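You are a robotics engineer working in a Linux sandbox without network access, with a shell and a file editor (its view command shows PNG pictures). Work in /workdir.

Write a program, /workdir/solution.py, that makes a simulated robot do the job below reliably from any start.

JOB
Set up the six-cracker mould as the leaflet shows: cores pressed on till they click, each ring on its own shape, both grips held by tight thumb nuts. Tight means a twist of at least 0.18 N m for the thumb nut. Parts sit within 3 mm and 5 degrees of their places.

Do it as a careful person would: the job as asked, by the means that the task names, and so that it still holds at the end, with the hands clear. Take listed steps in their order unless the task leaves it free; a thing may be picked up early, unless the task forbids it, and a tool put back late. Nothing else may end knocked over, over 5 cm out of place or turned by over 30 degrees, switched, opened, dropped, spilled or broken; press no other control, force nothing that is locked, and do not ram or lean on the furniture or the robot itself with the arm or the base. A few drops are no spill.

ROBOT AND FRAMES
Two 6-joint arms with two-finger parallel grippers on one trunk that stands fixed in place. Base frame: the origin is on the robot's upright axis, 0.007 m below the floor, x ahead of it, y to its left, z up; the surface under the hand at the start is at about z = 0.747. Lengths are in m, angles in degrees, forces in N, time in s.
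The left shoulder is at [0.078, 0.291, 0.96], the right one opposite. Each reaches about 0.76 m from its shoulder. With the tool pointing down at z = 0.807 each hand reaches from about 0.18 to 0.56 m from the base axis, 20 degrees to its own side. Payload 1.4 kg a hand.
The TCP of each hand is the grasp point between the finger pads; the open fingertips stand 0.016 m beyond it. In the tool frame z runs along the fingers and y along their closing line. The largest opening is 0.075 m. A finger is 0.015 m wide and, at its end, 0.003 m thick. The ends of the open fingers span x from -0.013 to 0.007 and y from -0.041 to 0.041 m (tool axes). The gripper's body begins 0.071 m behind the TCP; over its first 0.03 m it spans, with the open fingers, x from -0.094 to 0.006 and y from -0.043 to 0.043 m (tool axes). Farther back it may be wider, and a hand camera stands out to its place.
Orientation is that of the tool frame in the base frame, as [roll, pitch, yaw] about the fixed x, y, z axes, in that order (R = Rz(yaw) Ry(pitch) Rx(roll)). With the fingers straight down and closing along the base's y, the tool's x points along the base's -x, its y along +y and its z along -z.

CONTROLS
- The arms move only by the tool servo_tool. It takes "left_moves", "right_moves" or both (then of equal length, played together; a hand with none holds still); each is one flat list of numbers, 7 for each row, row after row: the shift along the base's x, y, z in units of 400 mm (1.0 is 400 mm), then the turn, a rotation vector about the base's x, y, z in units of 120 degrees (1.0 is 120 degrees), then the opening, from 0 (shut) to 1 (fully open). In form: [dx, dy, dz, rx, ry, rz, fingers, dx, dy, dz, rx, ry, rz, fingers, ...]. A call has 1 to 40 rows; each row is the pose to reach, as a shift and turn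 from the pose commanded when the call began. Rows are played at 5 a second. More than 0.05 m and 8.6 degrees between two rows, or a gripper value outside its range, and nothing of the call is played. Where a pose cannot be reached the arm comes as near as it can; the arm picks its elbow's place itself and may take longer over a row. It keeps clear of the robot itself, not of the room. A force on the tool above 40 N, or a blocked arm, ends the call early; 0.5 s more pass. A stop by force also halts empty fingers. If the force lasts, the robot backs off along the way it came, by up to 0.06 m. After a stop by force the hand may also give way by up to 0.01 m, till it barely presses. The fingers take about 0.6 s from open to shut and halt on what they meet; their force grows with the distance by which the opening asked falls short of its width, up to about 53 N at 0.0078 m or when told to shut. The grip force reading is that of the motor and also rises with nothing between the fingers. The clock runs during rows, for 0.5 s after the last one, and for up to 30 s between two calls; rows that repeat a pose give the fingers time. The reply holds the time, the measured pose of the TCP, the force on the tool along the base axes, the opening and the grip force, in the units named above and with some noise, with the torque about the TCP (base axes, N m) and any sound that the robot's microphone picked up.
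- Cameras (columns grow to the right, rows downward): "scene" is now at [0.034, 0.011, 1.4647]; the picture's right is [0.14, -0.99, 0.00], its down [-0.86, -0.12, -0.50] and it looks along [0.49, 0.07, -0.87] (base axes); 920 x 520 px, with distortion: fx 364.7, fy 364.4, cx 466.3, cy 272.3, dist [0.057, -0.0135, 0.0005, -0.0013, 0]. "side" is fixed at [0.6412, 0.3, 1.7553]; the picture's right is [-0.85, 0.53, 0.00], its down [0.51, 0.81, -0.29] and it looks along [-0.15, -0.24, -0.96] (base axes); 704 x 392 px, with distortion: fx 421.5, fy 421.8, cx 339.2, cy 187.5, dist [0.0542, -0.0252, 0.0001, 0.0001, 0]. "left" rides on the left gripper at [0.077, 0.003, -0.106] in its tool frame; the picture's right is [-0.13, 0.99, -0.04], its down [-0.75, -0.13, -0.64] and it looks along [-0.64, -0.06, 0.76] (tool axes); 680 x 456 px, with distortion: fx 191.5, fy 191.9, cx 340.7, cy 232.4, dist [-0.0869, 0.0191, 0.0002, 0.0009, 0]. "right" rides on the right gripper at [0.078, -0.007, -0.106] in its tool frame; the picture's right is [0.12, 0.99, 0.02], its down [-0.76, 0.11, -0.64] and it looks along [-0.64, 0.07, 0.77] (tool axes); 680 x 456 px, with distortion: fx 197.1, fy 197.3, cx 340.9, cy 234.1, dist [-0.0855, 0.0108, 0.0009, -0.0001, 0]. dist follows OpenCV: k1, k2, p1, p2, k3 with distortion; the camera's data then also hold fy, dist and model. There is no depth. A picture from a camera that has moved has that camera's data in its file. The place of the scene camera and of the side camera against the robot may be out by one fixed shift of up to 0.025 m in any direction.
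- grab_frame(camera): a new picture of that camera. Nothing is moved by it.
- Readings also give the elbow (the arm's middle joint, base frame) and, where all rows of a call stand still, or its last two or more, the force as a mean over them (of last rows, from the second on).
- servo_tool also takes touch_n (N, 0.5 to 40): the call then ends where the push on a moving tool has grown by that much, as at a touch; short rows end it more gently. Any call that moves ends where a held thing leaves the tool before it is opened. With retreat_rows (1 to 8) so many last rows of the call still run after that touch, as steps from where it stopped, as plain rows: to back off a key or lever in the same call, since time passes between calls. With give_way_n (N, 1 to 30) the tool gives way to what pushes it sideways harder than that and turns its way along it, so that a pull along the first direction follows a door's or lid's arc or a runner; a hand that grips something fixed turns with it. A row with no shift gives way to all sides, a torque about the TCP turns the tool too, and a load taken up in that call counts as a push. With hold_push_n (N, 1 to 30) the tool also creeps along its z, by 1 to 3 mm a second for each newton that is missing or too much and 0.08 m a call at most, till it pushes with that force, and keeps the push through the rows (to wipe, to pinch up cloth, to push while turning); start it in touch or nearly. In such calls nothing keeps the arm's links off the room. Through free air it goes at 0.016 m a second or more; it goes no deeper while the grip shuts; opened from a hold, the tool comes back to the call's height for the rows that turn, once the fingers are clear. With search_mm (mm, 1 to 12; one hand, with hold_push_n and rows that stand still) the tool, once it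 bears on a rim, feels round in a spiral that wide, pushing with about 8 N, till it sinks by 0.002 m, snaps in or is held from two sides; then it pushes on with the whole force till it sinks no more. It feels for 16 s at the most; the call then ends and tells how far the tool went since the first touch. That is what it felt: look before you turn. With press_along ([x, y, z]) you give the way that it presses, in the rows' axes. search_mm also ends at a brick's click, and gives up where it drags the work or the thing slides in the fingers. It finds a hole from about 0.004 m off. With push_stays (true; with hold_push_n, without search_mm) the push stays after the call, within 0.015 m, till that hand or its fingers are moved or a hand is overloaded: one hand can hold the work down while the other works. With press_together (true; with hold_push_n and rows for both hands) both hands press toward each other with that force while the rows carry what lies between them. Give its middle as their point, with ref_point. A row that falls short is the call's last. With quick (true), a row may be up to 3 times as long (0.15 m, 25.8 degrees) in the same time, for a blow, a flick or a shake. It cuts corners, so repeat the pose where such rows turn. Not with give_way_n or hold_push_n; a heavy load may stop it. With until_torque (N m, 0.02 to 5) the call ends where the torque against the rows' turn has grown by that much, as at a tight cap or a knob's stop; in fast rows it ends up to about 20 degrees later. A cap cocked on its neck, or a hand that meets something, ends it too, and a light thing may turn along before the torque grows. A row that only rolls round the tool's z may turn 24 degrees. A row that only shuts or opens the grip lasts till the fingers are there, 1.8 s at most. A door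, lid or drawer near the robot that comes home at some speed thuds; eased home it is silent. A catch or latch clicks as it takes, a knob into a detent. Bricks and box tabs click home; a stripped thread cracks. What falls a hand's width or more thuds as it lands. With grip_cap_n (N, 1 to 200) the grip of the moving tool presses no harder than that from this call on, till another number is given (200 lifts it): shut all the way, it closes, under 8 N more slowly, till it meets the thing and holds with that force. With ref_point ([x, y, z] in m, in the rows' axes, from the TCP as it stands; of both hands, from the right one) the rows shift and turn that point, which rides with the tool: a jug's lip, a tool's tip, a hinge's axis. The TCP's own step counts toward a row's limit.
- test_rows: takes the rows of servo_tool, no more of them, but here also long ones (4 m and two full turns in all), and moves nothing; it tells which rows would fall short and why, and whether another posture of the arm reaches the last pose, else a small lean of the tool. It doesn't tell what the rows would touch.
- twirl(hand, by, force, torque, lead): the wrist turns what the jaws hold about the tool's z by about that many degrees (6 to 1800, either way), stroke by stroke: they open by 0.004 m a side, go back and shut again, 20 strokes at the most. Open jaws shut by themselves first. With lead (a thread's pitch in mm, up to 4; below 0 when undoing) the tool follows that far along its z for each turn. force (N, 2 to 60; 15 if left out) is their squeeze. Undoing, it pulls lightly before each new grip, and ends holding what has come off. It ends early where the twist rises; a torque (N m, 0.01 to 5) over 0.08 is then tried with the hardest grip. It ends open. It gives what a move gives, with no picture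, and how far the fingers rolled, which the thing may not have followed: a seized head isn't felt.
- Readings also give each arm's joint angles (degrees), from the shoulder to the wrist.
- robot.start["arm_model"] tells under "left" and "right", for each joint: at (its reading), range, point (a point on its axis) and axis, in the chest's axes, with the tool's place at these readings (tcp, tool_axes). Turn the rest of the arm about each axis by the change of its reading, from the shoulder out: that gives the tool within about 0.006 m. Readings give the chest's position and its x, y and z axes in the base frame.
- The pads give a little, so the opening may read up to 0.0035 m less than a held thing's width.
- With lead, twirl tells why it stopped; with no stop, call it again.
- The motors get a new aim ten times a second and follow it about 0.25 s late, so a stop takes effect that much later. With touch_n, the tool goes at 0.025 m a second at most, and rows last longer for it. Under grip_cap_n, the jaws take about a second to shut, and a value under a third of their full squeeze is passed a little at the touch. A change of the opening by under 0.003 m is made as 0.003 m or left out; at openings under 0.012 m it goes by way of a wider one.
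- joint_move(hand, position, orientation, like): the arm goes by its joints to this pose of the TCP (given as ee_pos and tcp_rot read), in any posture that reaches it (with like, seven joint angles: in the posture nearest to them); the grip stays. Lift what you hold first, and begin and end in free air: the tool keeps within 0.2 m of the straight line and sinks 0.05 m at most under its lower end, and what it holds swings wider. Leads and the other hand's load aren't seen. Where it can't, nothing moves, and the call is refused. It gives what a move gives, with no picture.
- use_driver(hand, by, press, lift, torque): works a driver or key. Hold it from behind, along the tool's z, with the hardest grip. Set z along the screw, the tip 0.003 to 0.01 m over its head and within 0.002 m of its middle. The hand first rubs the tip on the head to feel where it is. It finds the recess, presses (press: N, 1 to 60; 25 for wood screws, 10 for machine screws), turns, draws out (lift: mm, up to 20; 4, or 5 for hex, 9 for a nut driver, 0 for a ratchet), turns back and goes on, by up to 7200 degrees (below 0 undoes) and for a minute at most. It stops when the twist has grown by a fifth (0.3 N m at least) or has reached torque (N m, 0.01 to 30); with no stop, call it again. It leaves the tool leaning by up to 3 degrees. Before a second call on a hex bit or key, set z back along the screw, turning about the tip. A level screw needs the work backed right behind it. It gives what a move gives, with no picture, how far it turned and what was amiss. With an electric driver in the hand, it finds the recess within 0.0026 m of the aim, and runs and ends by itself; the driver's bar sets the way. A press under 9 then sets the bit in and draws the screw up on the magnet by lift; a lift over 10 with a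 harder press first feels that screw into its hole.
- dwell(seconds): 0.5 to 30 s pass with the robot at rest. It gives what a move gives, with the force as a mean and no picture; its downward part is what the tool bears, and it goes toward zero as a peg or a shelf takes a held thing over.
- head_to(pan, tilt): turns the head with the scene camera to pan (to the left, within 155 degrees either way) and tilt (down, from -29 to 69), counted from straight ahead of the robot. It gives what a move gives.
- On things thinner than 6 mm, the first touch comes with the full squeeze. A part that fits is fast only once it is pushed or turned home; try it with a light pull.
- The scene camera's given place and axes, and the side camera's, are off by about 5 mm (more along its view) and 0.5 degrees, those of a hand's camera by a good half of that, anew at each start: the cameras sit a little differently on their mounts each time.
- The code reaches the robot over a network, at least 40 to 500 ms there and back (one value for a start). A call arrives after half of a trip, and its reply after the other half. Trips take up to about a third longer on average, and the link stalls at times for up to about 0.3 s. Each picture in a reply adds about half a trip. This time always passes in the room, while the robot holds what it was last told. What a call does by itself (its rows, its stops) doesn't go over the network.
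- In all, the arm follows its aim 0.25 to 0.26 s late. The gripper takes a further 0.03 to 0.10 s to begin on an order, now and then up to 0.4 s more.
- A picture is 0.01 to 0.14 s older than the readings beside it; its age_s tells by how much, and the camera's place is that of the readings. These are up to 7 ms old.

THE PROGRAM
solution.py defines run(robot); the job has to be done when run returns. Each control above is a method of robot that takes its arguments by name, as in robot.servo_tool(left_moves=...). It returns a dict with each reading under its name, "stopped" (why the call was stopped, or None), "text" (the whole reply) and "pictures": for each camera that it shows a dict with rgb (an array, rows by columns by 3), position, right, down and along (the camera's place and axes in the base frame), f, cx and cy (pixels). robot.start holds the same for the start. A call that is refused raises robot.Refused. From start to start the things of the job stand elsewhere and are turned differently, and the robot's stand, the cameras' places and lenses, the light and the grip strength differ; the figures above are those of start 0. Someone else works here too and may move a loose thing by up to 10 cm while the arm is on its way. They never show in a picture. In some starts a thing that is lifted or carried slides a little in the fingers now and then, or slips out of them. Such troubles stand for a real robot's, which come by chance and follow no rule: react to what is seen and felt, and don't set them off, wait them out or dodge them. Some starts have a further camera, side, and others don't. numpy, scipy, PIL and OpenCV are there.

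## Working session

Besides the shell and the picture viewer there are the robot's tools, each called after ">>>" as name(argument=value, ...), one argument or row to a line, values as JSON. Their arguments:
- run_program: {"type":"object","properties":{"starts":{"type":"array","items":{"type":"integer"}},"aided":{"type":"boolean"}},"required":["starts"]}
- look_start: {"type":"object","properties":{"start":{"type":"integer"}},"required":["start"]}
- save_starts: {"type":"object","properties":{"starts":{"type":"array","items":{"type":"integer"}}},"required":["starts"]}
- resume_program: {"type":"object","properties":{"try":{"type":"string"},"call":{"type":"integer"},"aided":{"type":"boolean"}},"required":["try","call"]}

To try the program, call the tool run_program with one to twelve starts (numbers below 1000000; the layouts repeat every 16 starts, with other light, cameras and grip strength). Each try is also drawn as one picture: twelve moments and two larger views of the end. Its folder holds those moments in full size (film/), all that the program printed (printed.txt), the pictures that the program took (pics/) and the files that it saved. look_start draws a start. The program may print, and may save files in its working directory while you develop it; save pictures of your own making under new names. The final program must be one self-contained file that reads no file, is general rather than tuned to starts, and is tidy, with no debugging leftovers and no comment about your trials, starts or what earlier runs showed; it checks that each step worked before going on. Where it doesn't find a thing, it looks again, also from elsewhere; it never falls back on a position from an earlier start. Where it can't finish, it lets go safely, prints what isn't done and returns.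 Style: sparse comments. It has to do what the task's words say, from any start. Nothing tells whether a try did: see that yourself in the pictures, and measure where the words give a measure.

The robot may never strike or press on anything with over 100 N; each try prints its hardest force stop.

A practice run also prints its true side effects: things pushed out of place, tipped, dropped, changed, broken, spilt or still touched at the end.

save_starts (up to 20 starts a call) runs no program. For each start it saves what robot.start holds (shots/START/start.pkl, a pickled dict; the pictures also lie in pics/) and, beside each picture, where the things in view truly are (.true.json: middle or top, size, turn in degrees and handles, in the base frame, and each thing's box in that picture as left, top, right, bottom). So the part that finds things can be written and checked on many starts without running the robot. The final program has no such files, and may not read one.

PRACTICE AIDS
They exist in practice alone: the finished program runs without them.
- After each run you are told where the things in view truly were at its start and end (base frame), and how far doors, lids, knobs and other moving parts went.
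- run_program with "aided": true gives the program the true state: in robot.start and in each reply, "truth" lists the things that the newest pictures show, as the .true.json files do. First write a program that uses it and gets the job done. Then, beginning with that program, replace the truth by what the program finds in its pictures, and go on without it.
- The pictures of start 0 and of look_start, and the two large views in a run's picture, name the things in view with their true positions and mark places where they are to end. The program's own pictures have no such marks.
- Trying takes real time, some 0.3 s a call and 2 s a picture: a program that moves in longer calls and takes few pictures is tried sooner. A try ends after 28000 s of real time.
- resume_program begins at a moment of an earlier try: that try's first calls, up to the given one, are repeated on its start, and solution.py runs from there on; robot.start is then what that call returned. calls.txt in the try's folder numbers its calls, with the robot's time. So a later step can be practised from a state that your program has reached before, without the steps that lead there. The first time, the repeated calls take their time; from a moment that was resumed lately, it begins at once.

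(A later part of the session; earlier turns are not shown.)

```bash
cd /workdir && cat dev/src/g_plan.py dev/src/h_job.py; cat dev/hooks.py dev/build.py dev/data.py dev/st.py dev/ed.py dev/viz.py dev/common.py dev/tile.py dev/tr.py; ls dev/exp
```

```text
# ---------------------------------------------------------------- choosing grasps and places

LEANS = rad(np.arange(0, 51, 5))
AZIMUTHS = rad(np.arange(0, 360, 15))
PLAY = np.array([0.010, 0.0065, 0.004])
Move = namedtuple("Move", "cost arm part pick place seat", defaults=[None] * 5)
NO_MOVE = Move(np.inf)


def cheapest(moves):
    return min(moves, key=lambda move: move.cost, default=NO_MOVE)


def hand_points(arm, opening):
    """Points on the hand, each with the room it needs below and beside it."""
    rows = []
    for back in (0, 0.004, 0.008, 0.013, 0.019, 0.027, 0.037, 0.05, 0.065, 0.085):
        rear, outer = -0.004 - 0.66 * back, opening / 2 + 0.003 + 0.26 * back
        for x, y in ((0.007, opening / 2), (rear, opening / 2), (0.007, outer), (rear / 2, outer), (rear, outer)):
            rows += [(x, side * y, 0.015 - back, 0.04 * back, 0) for side in (-1, 1)]
    rows += [(x, y, -0.071, 0.005, 0.008) for x in (-0.094, -0.07, 0.006) for y in np.linspace(-0.043, 0.043, 5)]
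    rows += [(x, y, -0.1, 0.005, 0.008) for x in (-0.094, 0.006) for y in (-0.043, 0, 0.043)]
    for lens in (arm.mount[:3, 3], (0.075, 0, -0.114)):
        rows += [(*lens, 0.015, 0.011), (*lens, 0.008, 0.018)]
    return np.array(rows + [(*-TOOL, 0.055, 0.045)])


def tip_drop(lean):
    """How far the finger tips reach below the pinch."""
    return 0.007 * np.cos(lean) + 0.006 * abs(np.sin(lean))


class Room:
    """For any point over the bench, how far it is sideways from the nearest thing that reaches its height."""

    def __init__(self, bench, but=None):
        heights = bench.relief(but)
        self.corner, self.levels = bench.corner, np.unique(heights[::2, ::2])
        cells = [cv2.distanceTransform((heights <= z).astype(np.uint8), cv2.DIST_L2, 5) for z in (0, *self.levels)]
        self.fields = (np.minimum(cells, 200) - 0.5) * MAP_CELL

    def free(self, X, below=0.0):
        i, j = np.moveaxis(np.clip((X - self.corner)[..., :2] / MAP_CELL + 0.5, 0, MAP_SIZE - 1).astype(int), -1, 0)
        return self.fields[np.searchsorted(self.levels, X[..., 2] - below), i, j]

    def clearance(self, T, points):
        X = points[:, :3] @ np.swapaxes(T[..., :3, :3], -1, -2) + T[..., None, :3, 3]
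        return (self.free(X, points[:, 3]) - points[:, 4]).min(-1)

    def rate(self, arm, T, width):
        """The cost of each hand pose round something of this width, infinite where it won't do, and the opening to use."""
        spare, openings = np.asarray(arm.spare(T)), np.minimum(width + 2 * PLAY, FULL_GAP)
        costs, reached = np.full(spare.shape + PLAY.shape, np.inf), spare > rad(1.5)
        for i, opening in enumerate(openings):
            room = np.minimum(self.clearance(T[reached], hand_points(arm, opening)), PLAY[i])
            costs[..., i][reached] = np.where(room > 0, 3 * (1 - room / PLAY[0]) ** 4, np.inf)
        return costs.min(-1) + 2 * np.maximum(1 - spare / rad(14), 0) ** 2, openings[costs.argmin(-1)]


def lean_cost(lean):
    return ((lean - rad(20)) / rad(30)) ** 2


def grasps(part, T, leans):
    """Hand poses, by lean and azimuth, that take a part at pose T. A lying one is first taken towards its lower end."""
    leans = np.reshape(leans, (-1, 1))
    if abs(T[2, 2]) >= 0.5:
        level = T if T[2, 2] > 0 else T @ pose(R=rot_x(np.pi))
        return level @ hand_pose(part.pinch, part.azimuths, leans)
    lift = np.maximum(tip_drop(leans) + 0.0012 - part.half_width, 0)[..., None]
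    return hand_pose(T[:3, 3] + 0.002 * T[:3, 2] + lift * UP, angle_of(T[:, 2]) + np.array([np.pi, 0]), leans)


class Planner:
    """The ways to move one part, as things lie now."""

    def __init__(self, bench, hands, part, avoid=None):
        self.bench, self.hands, self.part, self.room = bench, hands, part, Room(bench, part)
        xs, ys = (np.arange(-half + 0.02, half - 0.02, 0.012) for half in bench.board_half)
        spots = apply(bench.board, list(itertools.product(xs, ys, [0])))
        around = np.minimum(self.room.free(spots + 0.003 * UP) - part.half_width, bench.inset(spots) - part.half_width + 0.005)
        good = (around > 0.011) & ~(avoid(spots, part.half_width + 0.006) if avoid else np.False_)
        self.spots, self.crowding = spots[good], 2 * np.maximum(1 - around[good] / 0.04, 0) ** 2

    def rate(self, arm, T):
        return self.room.rate(arm, T, 2 * self.part.half_width)[0]

    def best_by_lean(self, arm, T, leans):
        poses = grasps(self.part, T, leans)
        ahead = poses[..., 1, 1] * np.cos(arm.bearing(T[:3, 3])) - poses[..., 0, 1] * np.sin(arm.bearing(T[:3, 3]))
        costs = self.rate(arm, poses) + 0.3 * (1 - ahead)
        return costs.min(1), poses[np.arange(len(poses)), costs.argmin(1)]

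    def to_seat(self, seats):
        moves = []
        for arm in self.hands:
            pick_costs, picks = self.best_by_lean(arm, self.part.T, LEANS)
            for seat in seats:
                costs, places = self.best_by_lean(arm, self.bench.plate @ seat.place, LEANS)
                costs += pick_costs + lean_cost(LEANS)
                moves.append(Move(costs.min(), arm, self.part, picks[costs.argmin()], places[costs.argmin()], seat))
        return cheapest(moves)

    def spot_poses(self, lean, lying):
        height = max(tip_drop(lean) + 0.0012, self.part.half_width) if lying else self.part.half_height + self.part.pinch[2]
        return hand_pose(self.spots[:, None] + height * UP, AZIMUTHS, lean)

    def handiness(self, takers):
        """For each spot and azimuth, the cost of picking the upright part up again with one of these arms and leans."""
        costs = np.min([self.rate(arm, self.spot_poses(lean, False)) for arm, lean in takers], 0)
        return np.min([np.roll(costs, int(round(a / AZIMUTHS[1])), 1) for a in self.part.azimuths], 0)

    def best_spot(self, arm, lean, lying, later):
        poses = self.spot_poses(lean, lying)
        costs = self.rate(arm, poses) + later + self.crowding[:, None]
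        if self.part.kind == "grip":
            axis = self.spots[:, None, None] + np.linspace(-0.055, 0.055, 7)[:, None] * [[heading(a)] for a in AZIMUTHS]
            costs[np.minimum(self.room.free(axis + 0.003 * UP), self.bench.inset(axis)).min(-1) < 0.024] = np.inf
        return (costs.min(), poses.reshape(-1, 4, 4)[costs.argmin()]) if costs.size else (np.inf, None)

    def to_spot(self, takers):
        """A move to a free spot on the board that leaves the part upright, or a step nearer to that."""
        later = self.handiness(takers)
        if self.part.lying:
            return cheapest(move for arm in self.hands for move in self.uprightings(arm, later))
        moves = []
        for arm in self.hands:
            leans = LEANS[::2] if self.part.upright else rad([45, 50])
            for lean, cost, pick in zip(leans, *self.best_by_lean(arm, self.part.T, leans)):
                if cost < np.inf:
                    more, place = self.best_spot(arm, lean, False, later) if self.part.upright else self.best_spot(arm, rad(-25), True, 0)
                    moves.append(Move(cost + more + lean_cost(lean), arm, self.part, pick, place))
        return cheapest(moves)

    def uprightings(self, arm, later):
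        """The hand swings a lying part most of the way up and it rocks the rest; failing that, it is first turned round."""
        leans = np.arange(-40, 56, 5)
        picks = grasps(self.part, self.part.T, rad(leans))
        costs = self.rate(arm, picks)
        stand = functools.cache(lambda lean: self.best_spot(arm, rad(lean), False, later))
        steep = np.min([self.rate(hand, self.spot_poses(rad(45), True)) for hand in self.hands], 0)
        for (i, flipped), cost in np.ndenumerate(costs):
            if cost == np.inf:
                continue
            for rest in (0, 5, 10, 15):
                lean = leans[i] + (90 - rest) * (1 if flipped else -1)
                if -40 <= lean <= 50:
                    yield Move(cost + stand(lean)[0] + (rest / 14) ** 2, arm, self.part, picks[i, flipped], stand(lean)[1])
            if leans[i] in (-20, 0, 15, 30):
                more, place = self.best_spot(arm, rad(leans[i]), True, np.roll(steep, flipped * len(AZIMUTHS) // 2, 1))
                yield Move(4 + cost + more + lean_cost(rad(leans[i])) / 4, arm, self.part, picks[i, flipped], place)


# ---------------------------------------------------------------- the job

# Reach, bearing off the plate, height, azimuth, lean and roll of the views in which a hand gets to know its errors.
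CALIBRATION_VIEWS = [
    (0.50, 0, 0.15, 0, 35, 0), (0.58, 0, 0.12, 0, 45, 0), (0.50, 18, 0.11, -50, 30, 20), (0.44, 12, 0.10, -30, 15, 0),
    (0.38, 25, 0.10, -45, 5, 0), (0.36, 0, 0.17, 0, 35, 0), (0.42, -12, 0.10, 30, 15, 0), (0.50, -14, 0.11, 45, 30, -20),
    (0.53, 0, 0.09, 0, 20, 25), (0.44, 0, 0.08, 0, 0, 0), (0.38, -10, 0.08, 75, -5, 0), (0.52, 5, 0.08, -10, 15, -25)]
WORK_HEIGHT = 0.775


class Cell:
    """The robot at the bench: what it sees and how it gets about."""

    def __init__(self, robot):
        self.robot, self.arms = robot, [Arm(robot, "left"), Arm(robot, "right")]
        self.palette, self.head_error = Palette(), np.eye(4)
        self.bench, self.centre = None, np.array([0.6, 0, WORK_HEIGHT])

    def park(self, arm):
        outward = np.clip(rad(30) - arm.side * arm.bearing(self.centre), 0, rad(50))
        q = np.r_[-outward, rad([-15, 90, 65, 0, 0])]
        if abs(arm.q - q).max() > rad(4):
            arm.swing(q)

    def overview(self):
        picture = self.robot.grab_frame(camera="scene")["pictures"]["scene"]
        return View(picture, self.head_error @ camera_pose(picture), self.palette)

    def get_bearings(self):
        for arm in self.arms:
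            arm.opening = FULL_GAP
            self.park(arm)
        view = self.overview()
        fit = find_plate(view, WORK_HEIGHT, 1, 0.15)
        self.centre = view.on_level(view.project(fit.T[:3, 3]), WORK_HEIGHT)[0]
        for arm in self.arms:
            self.park(arm)
        self.robot.head_to(pan=float(deg(angle_of(self.centre))), tilt=55.0)
        self.hands = [arm for arm in self.arms if arm.distance(self.centre) < 0.8]
        shots, sightings, tips = {}, [], {}
        for arm in self.hands:
            shots[arm] = []
            for reach, off, height, azimuth, lean, roll in CALIBRATION_VIEWS:
                bearing = arm.bearing(self.centre) - arm.side * rad(off)
                place = (arm.root + min(reach, arm.distance(self.centre) - 0.02) * heading(bearing)) * [1, 1, 0]
                axes = hand_axes(bearing - arm.side * rad(azimuth), rad(lean)) @ rot_z(arm.side * rad(roll))
                q = arm.joints_for(pose(place + (WORK_HEIGHT + height) * UP, axes))
                if q is not None and not arm.swing(q)["stopped"]:
                    shots[arm].append(arm.shoot())
            self.park(arm)
            views = [arm.view(*shot) for shot in shots[arm]]
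            pixels = find_finger_tips(views, arm.gap)
            if pixels is not None:
                tips[arm] = (views[0], arm.gap, pixels)
            for shot, view in zip(shots[arm], views):
                fit = find_plate(view, WORK_HEIGHT, 1, 1)
                if fit:
                    sightings.append(Sighting(arm, shot, view, Fit([view], pad_tops(1), fit.T, [1] * 6, reaches=(2, 2)), 1))
                    plate = fit.T
        self.bench = bench = Bench(*calibrate(sightings, tips, plate))
        view = self.overview()
        fit = find_plate(view, bench.plate[2, 3], bench.k, 0.15)
        level = pose(fit.T[:3, 3], rot_z(yaw_of(fit.T)))
        fit = Fit([view], pad_tops(bench.k), level, [0.03] * 3 + [1e-4, 1e-4, 0.1], reaches=(2, 2))
        self.head_error = bench.plate @ inv(fit.T)
        view.T = self.head_error @ view.T
        for _ in range(2):
            bench.learn_colours([view])
            bench.find_board(view)
            bench.survey(view)
        for arm in self.hands:
            bench.learn_colours([arm.view(*shot) for shot in shots[arm]])
# ======== dev only
import pickle as _pk, os as _os, time as _time, traceback as _tb
np.set_printoptions(precision=4, suppress=True, linewidth=170)
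class Logged:
    def __init__(s, r, pics=False):
        s._pics = pics; s._r = r; s.start = r.start; s.Refused = r.Refused; s.n = 0; s.truth = r.start.get('truth'); s.last = r.start
        s._f = open('log.pkl', 'wb'); _pk.dump((0, 'start', {}, {a: b for a, b in r.start.items() if a != 'pictures'}), s._f)
    def __getattr__(s, name):
        def call(**k):
            s.n += 1
            try: r = getattr(s._r, name)(**k)
            except s.Refused as e:
                _pk.dump((s.n, name, k, {'refused': str(e)}), s._f); s._f.flush(); raise
            if r.get('truth'): s.truth = r['truth']
            if s._pics and name == 'grab_frame':
                p = dict(r['pictures'][k['camera']]); p['rgb'] = cv2.imencode('.png', np.asarray(p['rgb'], np.uint8))[1]; p['cam'] = k['camera']
                _os.makedirs('kept', exist_ok=True); _pk.dump(p, open(f'kept/{s.n}.pkl', 'wb'))
            if 'left_ee_pos' in r: s.last = r
            _pk.dump((s.n, name, k, {a: b for a, b in r.items() if a != 'pictures'}), s._f); s._f.flush()
            return r
        return call
def note(*a):
    with open('notes.txt', 'a') as f: print(*a, file=f)
def keep(name, x):
    with open(name + '.pkl', 'ab') as f: _pk.dump(x, f)
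class _P(_pk.Pickler):
    def persistent_id(s, o):
        if isinstance(o, Logged): return '#robot'
        if isinstance(o, type) and globals().get(o.__name__) is o and o.__module__ == Logged.__module__: return o.__name__
    def reducer_override(s, o):
        if type(o).__module__ == Logged.__module__ and globals().get(type(o).__name__) is type(o):
            import copyreg; return copyreg._reconstructor, (type(o), object, None), o.__dict__
        return NotImplemented
def save(job, label=''):
    r = job.robot; r.dwell(seconds=0.5)
    with open(f'state_{r.n}.pkl', 'wb') as f: _P(f).dump(job)
    note('STATE', r.n, label)
def restore(robot, path):
    class U(_pk.Unpickler):
        def persistent_load(s, i): return robot if i == '#robot' else globals()[i]
    robot.n = int(path.split('_')[-1][:-4])
    return U(open('/workdir/runs/' + path, 'rb')).load()
def mm(x): return (np.array(x) * 1e3).round(1)
import glob,sys,os
src=''.join(open(f).read() for f in sorted(glob.glob('/workdir/dev/src/*.py')))
open('/workdir/dev/prog.py','w').write(src)
if len(sys.argv)>1:
    if sys.argv[1]=='final': open('/workdir/solution.py','w').write(src)
    else: open('/workdir/solution.py','w').write(src+'\n\n'+open('/workdir/dev/hooks.py').read()+'\n\n'+open(f'/workdir/dev/exp/{sys.argv[1]}.py').read())
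from viz import *
RUNS=[f'11_{s}' for s in(0,1,2,4,21,6,7,8,10,12,13,15)]
class Fake:
    def __init__(s,run): s.start=pickles(rundir(run)+'/log.pkl')[0][3]
def dataset(run):
    M=pickles(rundir(run)+'/meta.pkl');r=Fake(run);arms={n:P.Arm(r,n) for n in('left','right')}
    D={'arms':arms,'scene':getpic(run,M[0][1]),'truth':M[0][2],'cal':[],'thing':[],'plate':[]}
    for m in M[1:]:
        a=arms[m[2]];shot=(getpic(run,m[1]),m[3],np.clip((m[4]-m[3])/np.radians(.1),-1,1),m[5])
        if m[0]=='cal':
            a.mount=m[6];D['cal'].append((a,shot,m[4]))
        else: D[m[0]].append((a,shot,m[6],m[7]))
    D['k']=np.mean([t['size'][0] for t in D['truth'] if 'grip' in t['name']])/.13
    return D
def calibrated(run):
    D=dataset(run);D['T'],D['kk'],e=pickle.load(open('/workdir/dev/c6.pkl','rb'))[run]
    for n,a in D['arms'].items(): a.errors=e[n]
    return D
def coloured(run):
    D=calibrated(run)
    for a in D['arms'].values():
        vs=[a.view(*s) for b,s,_ in D['cal'] if b is a]
        if vs: P.learn_colours(vs,D['T'],D['kk'])
    return D
def surveyed(run):
    D=calibrated(run);k=D['kk'];v=P.View(D['scene'],P.camera_pose(D['scene']),P.Palette())
    f=P.find_plate(v,.775,k,.15);f=P.Fit([v],P.pad_tops(k),P.pose(f.T[:3,3],P.rot_z(P.yaw_of(f.T))),[.03]*3+[1e-4,1e-4,.1],reaches=(2,2))
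    v.T=D['T']@P.inv(f.T)@v.T;B=P.Bench(D['T'],k);B.learn_colours([v]);B.find_board(v);B.survey(v);B.learn_colours([v]);B.find_board(v);B.survey(v)
    D['B'],D['v']=B,v
    return D
KIND={'mould core':'core','thumb nut':'nut','wooden grip':'grip','round ring':'yellow','square ring':'green','six-sided ring':'pink'}
def gauge(B,truth):
    A=[];C=[]
    for t in truth:
        c=[p for p in B.parts if p.kind==KIND[t['name']]]
        if c:
            p=min(c,key=lambda p:np.linalg.norm(p.middle-t['centre']))
            if np.linalg.norm(p.middle-t['centre'])<.025: A.append(t['centre']);C.append(p.middle)
    A=np.array(A);C=np.array(C);a=(A-A.mean(0))@[1,1j,0];c=(C-C.mean(0))@[1,1j,0];R=P.rot_z(np.angle((c*a.conj()).sum()))
    return P.pose(C.mean(0)-R@A.mean(0),R)
import sys; sys.path.insert(0,'/workdir/dev')
import types
src=open('/workdir/dev/prog.py').read()+'\n'+open('/workdir/dev/hooks.py').read()
exec(compile(src,'prog','exec'),globals())
from common import rundir,pickles,getpic
class Dummy:
    Refused=Exception
def state(run,n): return restore(Dummy(),rundir(run).split('/')[-1]+f'/state_{n}.pkl')
def sub(f,a,b,n=1):
    f='/workdir/dev/src/'+f+'.py'; s=open(f).read(); assert a in s,(f,a); assert n!=1 or s.count(a)==1,('many',f,a); open(f,'w').write(s.replace(a,b))
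def between(f,a,z,b):
    f='/workdir/dev/src/'+f+'.py'; s=open(f).read(); i=s.index(a); j=s.index(z,i) if z else len(s); open(f,'w').write(s[:i]+b+s[j:])
from common import *
import prog as P
def campose(p):
    u,_,v=np.linalg.svd(np.array([p['right'],p['down'],p['along']]).T);return P.pose(p['position'],u@v)
def draw(view,items,box=None,k=2,label=''):
    im=view.rgb[...,::-1].astype(np.uint8).copy()
    b=cv2.Canny((view.blind*255).astype(np.uint8),50,100)>0;im[b]=(255,128,0)
    if box is None: box=(0,0,im.shape[1],im.shape[0])
    x0,y0,x1,y1=map(int,box);im=np.pad(im,((600,600),(600,600),(0,0)))[y0+600:y1+600,x0+600:x1+600]
    im=cv2.resize(im,None,fx=k,fy=k,interpolation=cv2.INTER_CUBIC)
    for shape,T,*c in items:
        X,o,_=P.outline(view,shape,T,gap=1.5)
        for u in (view.project(P.apply(T,X))-[x0,y0]+.5)*k-.5:
            if abs(u).max()<5000: cv2.circle(im,tuple((u*16).astype(int)),10,c[0] if c else (255,255,0),-1,cv2.LINE_AA,4)
    cv2.putText(im,str(label),(4,16),0,0.5,(0,255,0),2)
    return im
def around(view,p,w,h=None):
    c=np.clip(view.project(np.array(p,float)),-200,1000);h=h or w;return(int(c[0])-w,int(c[1])-h,int(c[0])+w,int(c[1])+h)
def sheet(ims,cols,f='/workdir/dev/t.png'):
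    H=max(i.shape[0] for i in ims);W=max(i.shape[1] for i in ims)
    ims=[np.pad(i,((0,H-i.shape[0]),(0,W-i.shape[1]),(0,0))) for i in ims]
    while len(ims)%cols: ims.append(np.zeros((H,W,3),np.uint8))
    cv2.imwrite(f,np.vstack([np.hstack(ims[j:j+cols]) for j in range(0,len(ims),cols)]))
CC={'white':(255,255,255),'board':(90,130,160),'table':(160,90,40),'green':(0,200,0),'pink':(200,80,255),'yellow':(0,255,255),'brown':(0,0,170)}
def classes(view):
    return np.clip(sum(view.likeness(c)[...,None]*np.array(v) for c,v in CC.items()),0,255).astype(np.uint8)
def plane(view,T,k,o,u,v,ur,vr,res=0.1,grid=5):
    """o,ur,vr in nominal mm in frame T"""
    us=np.arange(ur[0],ur[1],res);vs=np.arange(vr[1],vr[0],-res)
    X=(np.array(o)+us[None,:,None]*np.array(u)+vs[:,None,None]*np.array(v))*k/1000
    uv=view.project(P.apply(T,X)).astype(np.float32)
    im=cv2.remap(view.rgb[...,::-1].copy(),uv[...,0],uv[...,1],cv2.INTER_CUBIC);im=np.clip(im*200/np.percentile(im,95),0,255).astype(np.uint8)
    for a in range(int(np.ceil(ur[0]/grid))*grid,int(ur[1]),grid):
        for b in range(int(np.ceil(vr[0]/grid))*grid,int(vr[1]),grid):
            c=(int(round((a-ur[0])/res)),int(round((vr[1]-b)/res)));cv2.circle(im,c,2 if a%(2*grid)==0 and b%(2*grid)==0 else 1,(0,0,255),-1)
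            if a%(2*grid)==0: cv2.putText(im,str(a),(c[0]-8,10),0,.35,(255,255,0))
            if b%(2*grid)==0: cv2.putText(im,str(b),(0,c[1]+4),0,.35,(255,255,0))
    return im
import pickle,json,glob,numpy as np,cv2
np.set_printoptions(precision=4,suppress=True,linewidth=160)
def load(s): return pickle.load(open(f'/workdir/shots/{s}/start.pkl','rb'))
def truth(s):
    th={}
    for f in glob.glob(f'/workdir/shots/{s}/pics/*.true.json'):
        for t in json.load(open(f))['things']: th[(t['name'],tuple(t['centre']))]=t
    return [th[k] for k in sorted(th)]
def proj(p,X):
    R=np.array([p['right'],p['down'],p['along']]);c=(X-np.array(p['position']))@R.T
    x=c[...,0]/c[...,2];y=c[...,1]/c[...,2];k1,k2,p1,p2,k3=p['dist'];r=x*x+y*y;g=1+k1*r+k2*r*r+k3*r**3
    return np.stack([p['f']*(x*g+2*p1*x*y+p2*(r+2*x*x))+p['cx'],p['fy']*(y*g+p1*(r+2*y*y)+2*p2*x*y)+p['cy']],-1)
def ortho(p,z,x0,x1,y0,y1,res):
    xs=np.arange(x1,x0,-res);ys=np.arange(y1,y0,-res)
    X,Y=np.meshgrid(xs,ys,indexing='ij')
    uv=proj(p,np.stack([X,Y,np.full_like(X,z)],-1)).astype(np.float32)
    return cv2.remap(p['rgb'],uv[...,0],uv[...,1],cv2.INTER_CUBIC)
import os
def rundir(r):
    a=str(r).split('_');return sorted(glob.glob(f'/workdir/runs/{int(a[0]):03d}_start'+(a[1] if len(a)>1 else '*')))[0]
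def picmap(r):
    run=rundir(r);fs=[f for f in sorted(glob.glob(run+'/pics/*.png'),key=lambda f:int(os.path.basename(f).split('_')[0])) if not os.path.basename(f).startswith('000')]
    ns=[int(l.split()[0]) for l in open(run+'/calls.txt') if 'grab_frame' in l]
    return dict(zip(ns[len(ns)-len(fs):],fs))
def getpic(r,n):
    f=rundir(r)+f'/kept/{n}.pkl'
    if os.path.exists(f):
        p=pickle.load(open(f,'rb'));p['rgb']=cv2.imdecode(p['rgb'],1);return p
    f=picmap(r)[int(n)];p=json.load(open(f[:-4]+'.json'));p['rgb']=cv2.imread(f)[...,::-1].copy()
    for k in('position','right','down','along','dist'): p[k]=np.array(p[k],float)
    p['cam']=f[:-4].split('_')[-1]
    return p
def pickles(f):
    out=[]
    with open(f,'rb') as h:
        while True:
            try: out.append(pickle.load(h))
            except EOFError: return out
import sys; sys.path.insert(0,"/workdir/dev")
from common import *
# tile.py run cols [x0 y0 x1 y1 k] -- ids
a=sys.argv[1:];i=a.index('--');run=rundir(a[0]);cols=int(a[1]);o=a[2:i];ims=[]
for n in a[i+1:]:
    f=picmap(a[0])[int(n)] if n.isdigit() else sorted(glob.glob(f'{run}/{n}*'))[0]
    im=cv2.imread(f)
    if o: im=cv2.resize(im[int(o[1]):int(o[3]),int(o[0]):int(o[2])],None,fx=float(o[4]),fy=float(o[4]),interpolation=cv2.INTER_CUBIC)
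    cv2.putText(im,n,(4,18),0,0.6,(0,255,0),2);ims.append(im)
H=max(i.shape[0] for i in ims);W=max(i.shape[1] for i in ims)
ims=[np.pad(i,((0,H-i.shape[0]),(0,W-i.shape[1]),(0,0))) for i in ims]
while len(ims)%cols: ims.append(np.zeros((H,W,3),np.uint8))
cv2.imwrite('/workdir/dev/t.png',np.vstack([np.hstack(ims[j:j+cols]) for j in range(0,len(ims),cols)]))
from common import *
import sys
L=pickles(rundir(sys.argv[1])+'/log.pkl'); names=sys.argv[2].split(','); lo,hi=(int(sys.argv[3]),int(sys.argv[4])) if len(sys.argv)>3 else (0,1e9)
for n,name,k,r in L:
    if lo<=n<=hi and r.get('truth') and name in('grab_frame','start'):
        print(n,[(t['name'][-4:],t['centre'],{a:b for a,b in t.items() if a not in('name','centre','box','size')}) for t in r['truth'] if any(x in t['name'] for x in names)])
base.txt
core1.py
core2.py
data.py
drag1.py
drag2.py
nut1.py
settle.py
```

View /workdir/start0/pics/000_scene.png

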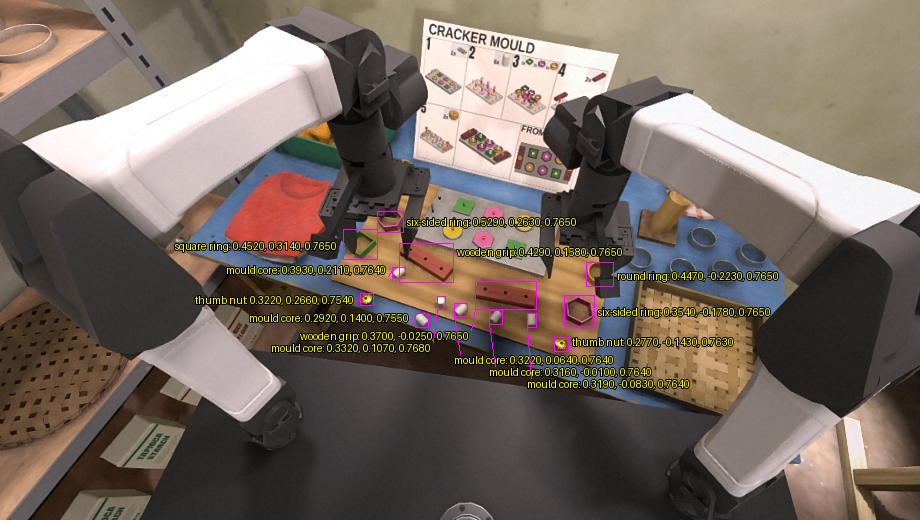

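```bash
cd /workdir && cat dev/exp/base.txt dev/exp/nut1.py dev/exp/core2.py dev/exp/drag1.py dev/o4.py
```

```text
PINCH = np.array([0.001, 0, 0.008])
def grasp_pose(point, az, lean):
    R = hand_axes(az, lean); return pose(point - R @ PINCH, R)
def over(a, T, h): a.swing(a.solve(shifted(T, h * UP)))
def pick(cell, a, part, az, lean, dz, opening, force=200):
    B = cell.bench; a.opening = opening
    over(a, grasp_pose(part.middle, az, lean), 0.06)
    v = a.look(); f = B.match(v, part, v.project(part.middle), 0.012); part.T = f.T
    period = {'grip': np.pi, 'green': np.pi / 2, 'pink': np.pi / 3}.get(part.kind)
    if period: az += wrap(yaw_of(part.T) - az, period)
    T = grasp_pose(part.middle + dz * UP, az, lean)
    a.land(T, learn=True, height=0.035); note('land err', mm(difference(a.tool, T)[:3]))
    v = a.look(); f = B.match(v, part, v.project(part.middle), 0.005); note('second look', mm(f.T[:3, 3] - part.middle), f.merit, f.T[2, 2])
    if f.T[2, 2] > .9 and not period: part.T = f.T
    a.hold = inv(a.tool) @ part.T; a.hold[1, 3] = 0
    r = a.fingers(0, force); note('gap', mm(a.gap), r[a.name + '_gripper_force'])
    a.glide(shifted(T, 0.07 * UP)); a.held = part
def say(a, r, target, label):
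    P = a.tool @ a.hold
    note(label, a.robot.n, mm(P[:3, 3] - target), 'tilt %.1f' % deg(tilt_of(P)), r[a.name + '_contact_force'], mm(a.gap), r['stopped'], {k: v for k, v in r.items() if 'sound' in k})
def seen(a, B, target):
    v = a.look(); f = Fit([v], pad_tops(B.k), B.plate, [0.01] * 3 + [0.02] * 3, [(a.held.shape, a.tool @ a.hold)] + B.solids(a.held)[1:], reaches=(10, 6, 3, 2))
    return inv(f.T) @ a.tool @ a.hold - pose(target, np.zeros((3, 3)))
def in_hand(a, lean, views):
    G = pose(R=hand_axes(0, lean)); vs = []
    import copy
    for v in views:
        w = copy.copy(v); w.T = G @ a.camera_mount; vs.append(w)
    f = Fit(vs, a.held.shape, G @ a.hold, [0.004, 0.0003, 0.001, 0.005, 0.03, 0.01], reaches=(6, 4, 3, 2))
    note('in hand', mm(difference(f.T, G @ a.hold)), round(f.merit, 2)); a.hold = inv(G) @ f.T
def heard(r): return [l for l in r['text'].split('\n') if not l.startswith(('t:', 'left', 'right', 'chest', 'head'))]
def push(a, B, loc, F, label):
    goal = a.pushing(a.rest, apply(B.plate, loc), -F * UP)
    r = servo({a: list(np.linspace(a.aim, goal, 4)[1:])}); P = seen(a, B, loc)
    note(label, a.robot.n, F, mm(P[:3, 3]), 'tilt %.1f yaw %.1f' % (deg(tilt_of(P)), deg(yaw_of(P))), r['stopped'], heard(r)); return P[2, 3]
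def insert(cell, a, lean, loc, az, entry, tol):
    B = cell.bench; seat = apply(B.plate, loc)
    def pose_for(p):
        R = hand_axes(az, lean); return pose(apply(B.plate, p) - R @ a.hold[:3, 3], R)
    v0 = a.look(); a.glide(shifted(a.tool, 0.02 * UP)); over(a, pose_for(loc), entry + 0.03)
    a.land(pose_for(loc + (entry + 0.008) * UP), learn=True); v = a.look(); in_hand(a, lean, [v0, v])
    f = Fit([v], pad_tops(B.k), B.plate, [0.002] * 3 + [0.003] * 2 + [0.01], [(a.held.shape, a.tool @ a.hold)] + B.solids(a.held)[1:]); note('plate', mm(difference(f.T, B.plate)), f.count); B.plate = f.T
    for d in [(0, 0), (0, 0), (2, 0), (-2, 0), (0, 2), (0, -2)]:
        a.land(pose_for(loc + [d[0] / 1e3, d[1] / 1e3, entry - 0.005])); a.rest = a.solve(pose_for(loc))
        if push(a, B, loc, 4, a.held.kind) < tol: return
def release(cell, a, opening):
    servo({a: list(np.linspace(a.aim, a.rest, 6)[1:])}); a.held.T = a.tool @ a.hold
    a.fingers(opening); a.glide(shifted(a.tool, 0.05 * UP)); a.look(); note('released', a.robot.n)
PINCH = np.array([0.001, 0, 0.008])
def grasp_pose(point, az, lean):
    R = hand_axes(az, lean); return pose(point - R @ PINCH, R)
def over(a, T, h): a.swing(a.solve(shifted(T, h * UP)))
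def pick(cell, a, part, az, lean, dz, opening, force=200):
    B = cell.bench; a.opening = opening
    over(a, grasp_pose(part.middle, az, lean), 0.06)
    v = a.look(); f = B.match(v, part, v.project(part.middle), 0.012); part.T = f.T
    period = {'grip': np.pi, 'green': np.pi / 2, 'pink': np.pi / 3}.get(part.kind)
    if period: az += wrap(yaw_of(part.T) - az, period)
    T = grasp_pose(part.middle + dz * UP, az, lean)
    a.land(T, learn=True, height=0.035); note('land err', mm(difference(a.tool, T)[:3]))
    v = a.look(); f = B.match(v, part, v.project(part.middle), 0.005); note('second look', mm(f.T[:3, 3] - part.middle), f.merit, f.T[2, 2])
    if f.T[2, 2] > .9 and not period: part.T = f.T
    a.hold = inv(a.tool) @ part.T; a.hold[1, 3] = 0
    r = a.fingers(0, force); note('gap', mm(a.gap), r[a.name + '_gripper_force'])
    a.glide(shifted(T, 0.07 * UP)); a.held = part
def say(a, r, target, label):
    P = a.tool @ a.hold
    note(label, a.robot.n, mm(P[:3, 3] - target), 'tilt %.1f' % deg(tilt_of(P)), r[a.name + '_contact_force'], mm(a.gap), r['stopped'], {k: v for k, v in r.items() if 'sound' in k})
def seen(a, B, target):
    v = a.look(); f = Fit([v], pad_tops(B.k), B.plate, [0.01] * 3 + [0.02] * 3, [(a.held.shape, a.tool @ a.hold)] + B.solids(a.held)[1:], reaches=(10, 6, 3, 2))
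    return inv(f.T) @ a.tool @ a.hold - pose(target, np.zeros((3, 3)))
def in_hand(a, lean, views):
    G = pose(R=hand_axes(0, lean)); vs = []
    import copy
    for v in views:
        w = copy.copy(v); w.T = G @ a.camera_mount; vs.append(w)
    f = Fit(vs, a.held.shape, G @ a.hold, [0.004, 0.0003, 0.001, 0.005, 0.03, 0.01], reaches=(6, 4, 3, 2))
    note('in hand', mm(difference(f.T, G @ a.hold)), round(f.merit, 2)); a.hold = inv(G) @ f.T
def heard(r): return [l for l in r['text'].split('\n') if not l.startswith(('t:', 'left', 'right', 'chest', 'head'))]
def push(a, B, loc, F, label):
    goal = a.pushing(a.rest, apply(B.plate, loc), -F * UP)
    r = servo({a: list(np.linspace(a.aim, goal, 4)[1:])}); P = seen(a, B, loc)
    note(label, a.robot.n, F, mm(P[:3, 3]), 'tilt %.1f yaw %.1f' % (deg(tilt_of(P)), deg(yaw_of(P))), r['stopped'], heard(r)); return P[2, 3]
def insert(cell, a, lean, loc, az, entry, tol):
    B = cell.bench; seat = apply(B.plate, loc)
    def pose_for(p):
        R = hand_axes(az, lean); return pose(apply(B.plate, p) - R @ a.hold[:3, 3], R)
    v0 = a.look(); a.glide(shifted(a.tool, 0.02 * UP)); over(a, pose_for(loc), entry + 0.03)
    a.land(pose_for(loc + (entry + 0.008) * UP), learn=True); v = a.look(); in_hand(a, lean, [v0, v])
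    f = Fit([v], pad_tops(B.k), B.plate, [0.002] * 3 + [0.003] * 2 + [0.01], [(a.held.shape, a.tool @ a.hold)] + B.solids(a.held)[1:]); note('plate', mm(difference(f.T, B.plate)), f.count); B.plate = f.T
    for d in [(0, 0), (0, 0), (2, 0), (-2, 0), (0, 2), (0, -2)]:
        a.land(pose_for(loc + [d[0] / 1e3, d[1] / 1e3, entry - 0.005])); a.rest = a.solve(pose_for(loc))
        if push(a, B, loc, 4, a.held.kind) < tol: return
def release(cell, a, opening):
    servo({a: list(np.linspace(a.aim, a.rest, 6)[1:])}); a.held.T = a.tool @ a.hold
    a.fingers(opening); a.glide(shifted(a.tool, 0.05 * UP)); a.look(); note('released', a.robot.n)
def run(robot):
    robot = Logged(robot); cell = restore(robot, '019_start0/state_260.pkl')
    B = cell.bench; k = B.k; a = cell.arms[1]; lean = rad(15); a.aim_known = True
    loc = k * np.array([0, -0.146, 0.0215]); b = a.bearing(apply(B.plate, loc)); h = [0.001]
    def pose_for(az, d=(0, 0, 0)):
        R = hand_axes(b + rad(az), lean); return pose(apply(B.plate, loc + d + h[0] * UP) - R @ a.hold[:3, 3], R)
    def report(r, label):
        P = seen(a, B, loc); t = [t for t in robot.truth if 'nut' in t['name']][-1]; g = [t for t in robot.truth if 'grip' in t['name']][-1]
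        note(label, robot.n, mm(P[:3, 3]), t['centre'][2], t['yaw'], g['yaw'], 'lag', deg(a.aim - a.q).round(2), 'tq', r['right_torque'][2], mm(a.gap), r['right_gripper_force'], r['stopped'], heard(r)); return P[2, 3]
    def turn(a0, a1, F, step=7):
        azs = np.linspace(a0, a1, int(np.ceil(abs(a1 - a0) / step)) + 1)
        qs = np.array([a.solve(pose_for(z)) for z in azs]); way = np.clip(np.gradient(qs, axis=0) / rad(0.1), -1, 1)
        path = [a.pushing(q, apply(B.plate, loc), -F * UP) + w * a.lag for q, w in zip(qs, way)]
        return servo({a: path})
    h[0] = 0.0
    a.fingers(0.036); r = turn(-80, 30, 0); r = a.fingers(0, 200); report(r, 'shut')
    az = 30
    for d in [2] * 16 + [4] * 6 + [8] * 4:
        r = turn(az, az - d, 0); az -= d; z = report(r, f'{az}')
        if r['stopped']: return
PINCH = np.array([0.001, 0, 0.008])
def grasp_pose(point, az, lean):
    R = hand_axes(az, lean); return pose(point - R @ PINCH, R)
def over(a, T, h): a.swing(a.solve(shifted(T, h * UP)))
def pick(cell, a, part, az, lean, dz, opening, force=200):
    B = cell.bench; a.opening = opening
    over(a, grasp_pose(part.middle, az, lean), 0.06)
    v = a.look(); f = B.match(v, part, v.project(part.middle), 0.012); part.T = f.T
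    period = {'grip': np.pi, 'green': np.pi / 2, 'pink': np.pi / 3}.get(part.kind)
    if period: az += wrap(yaw_of(part.T) - az, period)
    T = grasp_pose(part.middle + dz * UP, az, lean)
    a.land(T, learn=True, height=0.035); note('land err', mm(difference(a.tool, T)[:3]))
    v = a.look(); f = B.match(v, part, v.project(part.middle), 0.005); note('second look', mm(f.T[:3, 3] - part.middle), f.merit, f.T[2, 2])
    if f.T[2, 2] > .9 and not period: part.T = f.T
    a.hold = inv(a.tool) @ part.T; a.hold[1, 3] = 0
    r = a.fingers(0, force); note('gap', mm(a.gap), r[a.name + '_gripper_force'])
    a.glide(shifted(T, 0.07 * UP)); a.held = part
def say(a, r, target, label):
    P = a.tool @ a.hold
    note(label, a.robot.n, mm(P[:3, 3] - target), 'tilt %.1f' % deg(tilt_of(P)), r[a.name + '_contact_force'], mm(a.gap), r['stopped'], {k: v for k, v in r.items() if 'sound' in k})
def seen(a, B, target):
    v = a.look(); f = Fit([v], pad_tops(B.k), B.plate, [0.01] * 3 + [0.02] * 3, [(a.held.shape, a.tool @ a.hold)] + B.solids(a.held)[1:], reaches=(10, 6, 3, 2))
    return inv(f.T) @ a.tool @ a.hold - pose(target, np.zeros((3, 3)))
def in_hand(a, lean, views):
    G = pose(R=hand_axes(0, lean)); vs = []
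    import copy
    for v in views:
        w = copy.copy(v); w.T = G @ a.camera_mount; vs.append(w)
    f = Fit(vs, a.held.shape, G @ a.hold, [0.004, 0.0003, 0.001, 0.005, 0.03, 0.01], reaches=(6, 4, 3, 2))
    note('in hand', mm(difference(f.T, G @ a.hold)), round(f.merit, 2)); a.hold = inv(G) @ f.T
def heard(r): return [l for l in r['text'].split('\n') if not l.startswith(('t:', 'left', 'right', 'chest', 'head'))]
def push(a, B, loc, F, label):
    goal = a.pushing(a.rest, apply(B.plate, loc), -F * UP)
    r = servo({a: list(np.linspace(a.aim, goal, 4)[1:])}); P = seen(a, B, loc)
    note(label, a.robot.n, F, mm(P[:3, 3]), 'tilt %.1f yaw %.1f' % (deg(tilt_of(P)), deg(yaw_of(P))), r['stopped'], heard(r)); return P[2, 3]
def insert(cell, a, lean, loc, az, entry, tol):
    B = cell.bench; seat = apply(B.plate, loc)
    def pose_for(p):
        R = hand_axes(az, lean); return pose(apply(B.plate, p) - R @ a.hold[:3, 3], R)
    v0 = a.look(); a.glide(shifted(a.tool, 0.02 * UP)); over(a, pose_for(loc), entry + 0.03)
    a.land(pose_for(loc + (entry + 0.008) * UP), learn=True); v = a.look(); in_hand(a, lean, [v0, v])
    f = Fit([v], pad_tops(B.k), B.plate, [0.002] * 3 + [0.003] * 2 + [0.01], [(a.held.shape, a.tool @ a.hold)] + B.solids(a.held)[1:]); note('plate', mm(difference(f.T, B.plate)), f.count); B.plate = f.T
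    for d in [(0, 0), (0, 0), (2, 0), (-2, 0), (0, 2), (0, -2)]:
        a.land(pose_for(loc + [d[0] / 1e3, d[1] / 1e3, entry - 0.005])); a.rest = a.solve(pose_for(loc))
        if push(a, B, loc, 4, a.held.kind) < tol: return
def release(cell, a, opening):
    servo({a: list(np.linspace(a.aim, a.rest, 6)[1:])}); a.held.T = a.tool @ a.hold
    a.fingers(opening); a.glide(shifted(a.tool, 0.05 * UP)); a.look(); note('released', a.robot.n)
def run(robot):
    robot = Logged(robot); cell = restore(robot, '012_start0/state_58.pkl')
    B = cell.bench; k = B.k; a = cell.arms[0]; lean = rad(12)
    def near(kind, *p): return min([x for x in B.parts if x.kind == kind], key=lambda x: norm(x.middle[:2] - p))
    part = near('core', .332, .107); pick(cell, a, part, a.bearing(part.middle), lean, 0.002, 0.04)
    loc = k * np.array([-0.04, 0.078, 0.013]); insert(cell, a, lean, loc, a.bearing(apply(B.plate, loc)), 0.01, 0.006)
    for F in (17, 18, 19, 20): push(a, B, loc, F, 'press')
    release(cell, a, 0.04); cell.park(a); a = cell.arms[1]; yaw = yaw_of(B.plate); lean = rad(23)
    part = near('pink', .354, -.178); b = a.bearing(part.middle); pick(cell, a, part, b + wrap(yaw_of(part.T) - b, np.pi / 3), lean, 0.004, 0.075)
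    loc = k * np.array([-0.04, 0, 0.004]); insert(cell, a, lean, loc, yaw + np.pi / 3, 0.006, 0.002); release(cell, a, 0.062)
    part = near('grip', .37, -.025); b = a.bearing(part.middle); pick(cell, a, part, b + wrap(yaw_of(part.T) - b, np.pi), lean, 0.002, 0.06)
    loc = k * np.array([0, -0.146, 0.004]); insert(cell, a, lean, loc, yaw, 0.029, 0.02); push(a, B, loc, 8, 'grip'); release(cell, a, 0.05)
    lean = rad(15); part = near('nut', .277, -.143); pick(cell, a, part, a.bearing(part.middle), lean, 0.004, 0.05)
    loc = k * np.array([0, -0.146, 0.0215]); insert(cell, a, lean, loc, a.bearing(apply(B.plate, loc)) + rad(80), 0.009, 0.02); save(cell, 'nut on stud')
PINCH = np.array([0.001, 0, 0.008])
def grasp_pose(point, az, lean):
    R = hand_axes(az, lean); return pose(point - R @ PINCH, R)
def over(a, T, h): a.swing(a.solve(shifted(T, h * UP)))
def pick(cell, a, part, az, lean, dz, opening, force=200):
    B = cell.bench; a.opening = opening
    over(a, grasp_pose(part.middle, az, lean), 0.06)
    v = a.look(); f = B.match(v, part, v.project(part.middle), 0.012); part.T = f.T
    period = {'grip': np.pi, 'green': np.pi / 2, 'pink': np.pi / 3}.get(part.kind)
    if period: az += wrap(yaw_of(part.T) - az, period)
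    T = grasp_pose(part.middle + dz * UP, az, lean)
    a.land(T, learn=True, height=0.035); note('land err', mm(difference(a.tool, T)[:3]))
    v = a.look(); f = B.match(v, part, v.project(part.middle), 0.005); note('second look', mm(f.T[:3, 3] - part.middle), f.merit, f.T[2, 2])
    if f.T[2, 2] > .9 and not period: part.T = f.T
    a.hold = inv(a.tool) @ part.T; a.hold[1, 3] = 0
    r = a.fingers(0, force); note('gap', mm(a.gap), r[a.name + '_gripper_force'])
    a.glide(shifted(T, 0.07 * UP)); a.held = part
def say(a, r, target, label):
    P = a.tool @ a.hold
    note(label, a.robot.n, mm(P[:3, 3] - target), 'tilt %.1f' % deg(tilt_of(P)), r[a.name + '_contact_force'], mm(a.gap), r['stopped'], {k: v for k, v in r.items() if 'sound' in k})
def seen(a, B, target):
    v = a.look(); f = Fit([v], pad_tops(B.k), B.plate, [0.01] * 3 + [0.02] * 3, [(a.held.shape, a.tool @ a.hold)] + B.solids(a.held)[1:], reaches=(10, 6, 3, 2))
    return inv(f.T) @ a.tool @ a.hold - pose(target, np.zeros((3, 3)))
def in_hand(a, lean, views):
    G = pose(R=hand_axes(0, lean)); vs = []
    import copy
    for v in views:
        w = copy.copy(v); w.T = G @ a.camera_mount; vs.append(w)
    f = Fit(vs, a.held.shape, G @ a.hold, [0.004, 0.0003, 0.001, 0.005, 0.03, 0.01], reaches=(6, 4, 3, 2))
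    note('in hand', mm(difference(f.T, G @ a.hold)), round(f.merit, 2)); a.hold = inv(G) @ f.T
def heard(r): return [l for l in r['text'].split('\n') if not l.startswith(('t:', 'left', 'right', 'chest', 'head'))]
def push(a, B, loc, F, label):
    goal = a.pushing(a.rest, apply(B.plate, loc), -F * UP)
    r = servo({a: list(np.linspace(a.aim, goal, 4)[1:])}); P = seen(a, B, loc)
    note(label, a.robot.n, F, mm(P[:3, 3]), 'tilt %.1f yaw %.1f' % (deg(tilt_of(P)), deg(yaw_of(P))), r['stopped'], heard(r)); return P[2, 3]
def insert(cell, a, lean, loc, az, entry, tol):
    B = cell.bench; seat = apply(B.plate, loc)
    def pose_for(p):
        R = hand_axes(az, lean); return pose(apply(B.plate, p) - R @ a.hold[:3, 3], R)
    v0 = a.look(); a.glide(shifted(a.tool, 0.02 * UP)); over(a, pose_for(loc), entry + 0.03)
    a.land(pose_for(loc + (entry + 0.008) * UP), learn=True); v = a.look(); in_hand(a, lean, [v0, v])
    f = Fit([v], pad_tops(B.k), B.plate, [0.002] * 3 + [0.003] * 2 + [0.01], [(a.held.shape, a.tool @ a.hold)] + B.solids(a.held)[1:]); note('plate', mm(difference(f.T, B.plate)), f.count); B.plate = f.T
    for d in [(0, 0), (0, 0), (2, 0), (-2, 0), (0, 2), (0, -2)]:
        a.land(pose_for(loc + [d[0] / 1e3, d[1] / 1e3, entry - 0.005])); a.rest = a.solve(pose_for(loc))
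        if push(a, B, loc, 4, a.held.kind) < tol: return
def release(cell, a, opening):
    servo({a: list(np.linspace(a.aim, a.rest, 6)[1:])}); a.held.T = a.tool @ a.hold
    a.fingers(opening); a.glide(shifted(a.tool, 0.05 * UP)); a.look(); note('released', a.robot.n)
def run(robot):
    robot = Logged(robot); cell = restore(robot, '021_start21/state_59.pkl')
    B = cell.bench; k = B.k; lean = rad(42); yaw = yaw_of(B.plate); P0 = B.plate.copy()
    def at(a, P): return grasp_pose(apply(P, k * np.array([-0.045, -a.side * 0.146, 0.005])), a.bearing(apply(P0, k * np.array([-0.045, -a.side * 0.146, 0.005]))), lean)
    for a in cell.arms:
        a.opening = 0.03; over(a, at(a, P0), 0.05); a.land(at(a, P0)); a.look(); a.fingers(0); note(a.name, 'gap', mm(a.gap))
    def go(s0, s1):
        ss = np.linspace(s0, s1, int(abs(s1 - s0) / 0.004) + 2)[1:]
        r = servo({a: [a.solve(at(a, shifted(P0, -s * heading(yaw)))) for s in ss] for a in cell.arms})
        f = find_plate(cell.overview(), P0[2, 3], k, 0.15)
        note(s1, robot.n, f and mm(difference(f.T, P0)), [mm(difference(a.tool, at(a, P0))[:3]) for a in cell.arms], r['left_contact_force'], r['right_contact_force'], r['stopped'], heard(r))
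    for s0, s1 in ((0, .02), (.02, .06), (.06, .10), (.10, .14), (.14, .15), (.15, .14)): go(s0, s1)
    for a in cell.arms:
        a.fingers(0.03); a.glide(shifted(a.tool, 0.06 * UP)); cell.park(a)
    v = cell.overview(); f = find_plate(v, P0[2, 3], k, 0.15); note('end', mm(difference(f.T, P0)))
    rel = inv(P0) @ B.board; B.plate = pose(f.T[:3, 3], rot_z(yaw_of(f.T))); B.find_board(v); note('board vs plate', mm(difference(inv(B.plate) @ B.board, rel)))
    save(cell, 'dragged')
from data import *
ims=[]
for run in RUNS:
    D=surveyed(run);B=D['B'];v=D['v'];res=.002
    c=B.plate[:3,3];x0,x1,y0,y1=0.1,0.95,c[1]-.5,c[1]+.5
    xs=np.arange(x1,x0,-res);ys=np.arange(y1,y0,-res);X,Y=np.meshgrid(xs,ys,indexing='ij')
    uv=v.project(np.stack([X,Y,np.full_like(X,B.board[2,3]+.005)],-1)).astype(np.float32)
    im=cv2.remap(v.rgb[...,::-1].astype(np.uint8),uv[...,0],uv[...,1],cv2.INTER_CUBIC)
    px=lambda p:(int((y1-p[1])/res),int((x1-p[0])/res))
    for s in(.3,-.3):
        for r,col in((.585,(0,255,0)),(.67,(0,0,255))): cv2.circle(im,px((.06,s)),int(r/res),col,1)
    cv2.polylines(im,[np.array([px(p) for p in B.board_corners()])],True,(255,255,0),1)
    cv2.putText(im,run,(4,20),0,.7,(0,255,0),2);ims.append(im)
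    G=gauge(B,D['truth']);out=[]
    for t in D['truth']:
        p=P.apply(G,t['centre']);d=min(np.hypot(p[0]-.06,p[1]-s) for s in(.3,-.3));i=B.inset(p)
        if i<.012 or d>.64: l=P.apply(P.inv(B.board),p); out.append(f"{KIND[t['name']]}({l[0]*100:.0f},{l[1]*100:.0f}) in{i*1e3:.0f} d{d:.2f} t{t['tilt']}")
    print(run,B.board_half.round(3),'; '.join(out))
sheet(ims,4)
```

```bash
cd /workdir && python3 dev/build.py && time python3 dev/o4.py
```

```text
11_0 [0.165 0.287] yellow(19,27) in-20 d0.64 t11; green(16,-24) in9 d0.51 t0; core(-19,6) in-24 d0.28 t90; nut(-19,19) in-20 d0.26 t0
11_1 [0.188 0.283] green(13,-22) in56 d0.70 t0; green(16,27) in13 d0.66 t0; core(-18,20) in8 d0.34 t90
11_2 [0.183 0.318] 
11_4 [0.167 0.277] yellow(3,-29) in-9 d0.38 t16; green(18,-24) in-11 d0.53 t14; core(-16,18) in12 d0.29 t90; core(-19,9) in-26 d0.26 t90
11_21 [0.182 0.279] yellow(13,23) in47 d0.69 t0; pink(-5,-27) in12 d0.52 t0; green(14,-26) in18 d0.72 t0; nut(-18,24) in2 d0.37 t0
11_6 [0.177 0.306] green(14,-21) in42 d0.68 t0; core(-17,17) in7 d0.34 t90; core(-17,10) in4 d0.36 t90; nut(-17,26) in11 d0.32 t0
11_7 [0.175 0.297] yellow(16,26) in12 d0.62 t0; pink(-9,-29) in10 d0.42 t0; green(17,-26) in9 d0.68 t0; core(-17,19) in10 d0.32 t90
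11_8 [0.166 0.302] yellow(12,22) in47 d0.70 t0; green(12,-24) in48 d0.65 t0; core(-18,13) in-16 d0.47 t90; core(-19,5) in-26 d0.41 t90; core(-16,0) in7 d0.42 t90; nut(-18,19) in-14 d0.43 t42
11_10 [0.178 0.291] yellow(17,26) in12 d0.71 t0; yellow(5,-28) in9 d0.53 t0; nut(-17,28) in4 d0.37 t0
11_12 [0.167 0.285] yellow(12,22) in46 d0.69 t0; core(-20,13) in-36 d0.42 t90; core(-19,8) in-26 d0.44 t90; nut(-16,23) in5 d0.41 t0
11_13 [0.166 0.282] yellow(19,25) in-22 d0.68 t11; core(-19,7) in-28 d0.26 t90
11_15 [0.185 0.317] pink(18,28) in10 d0.72 t0; green(15,-23) in40 d0.69 t0
real	0m28.308s
user	0m27.803s
sys	0m0.541s
```

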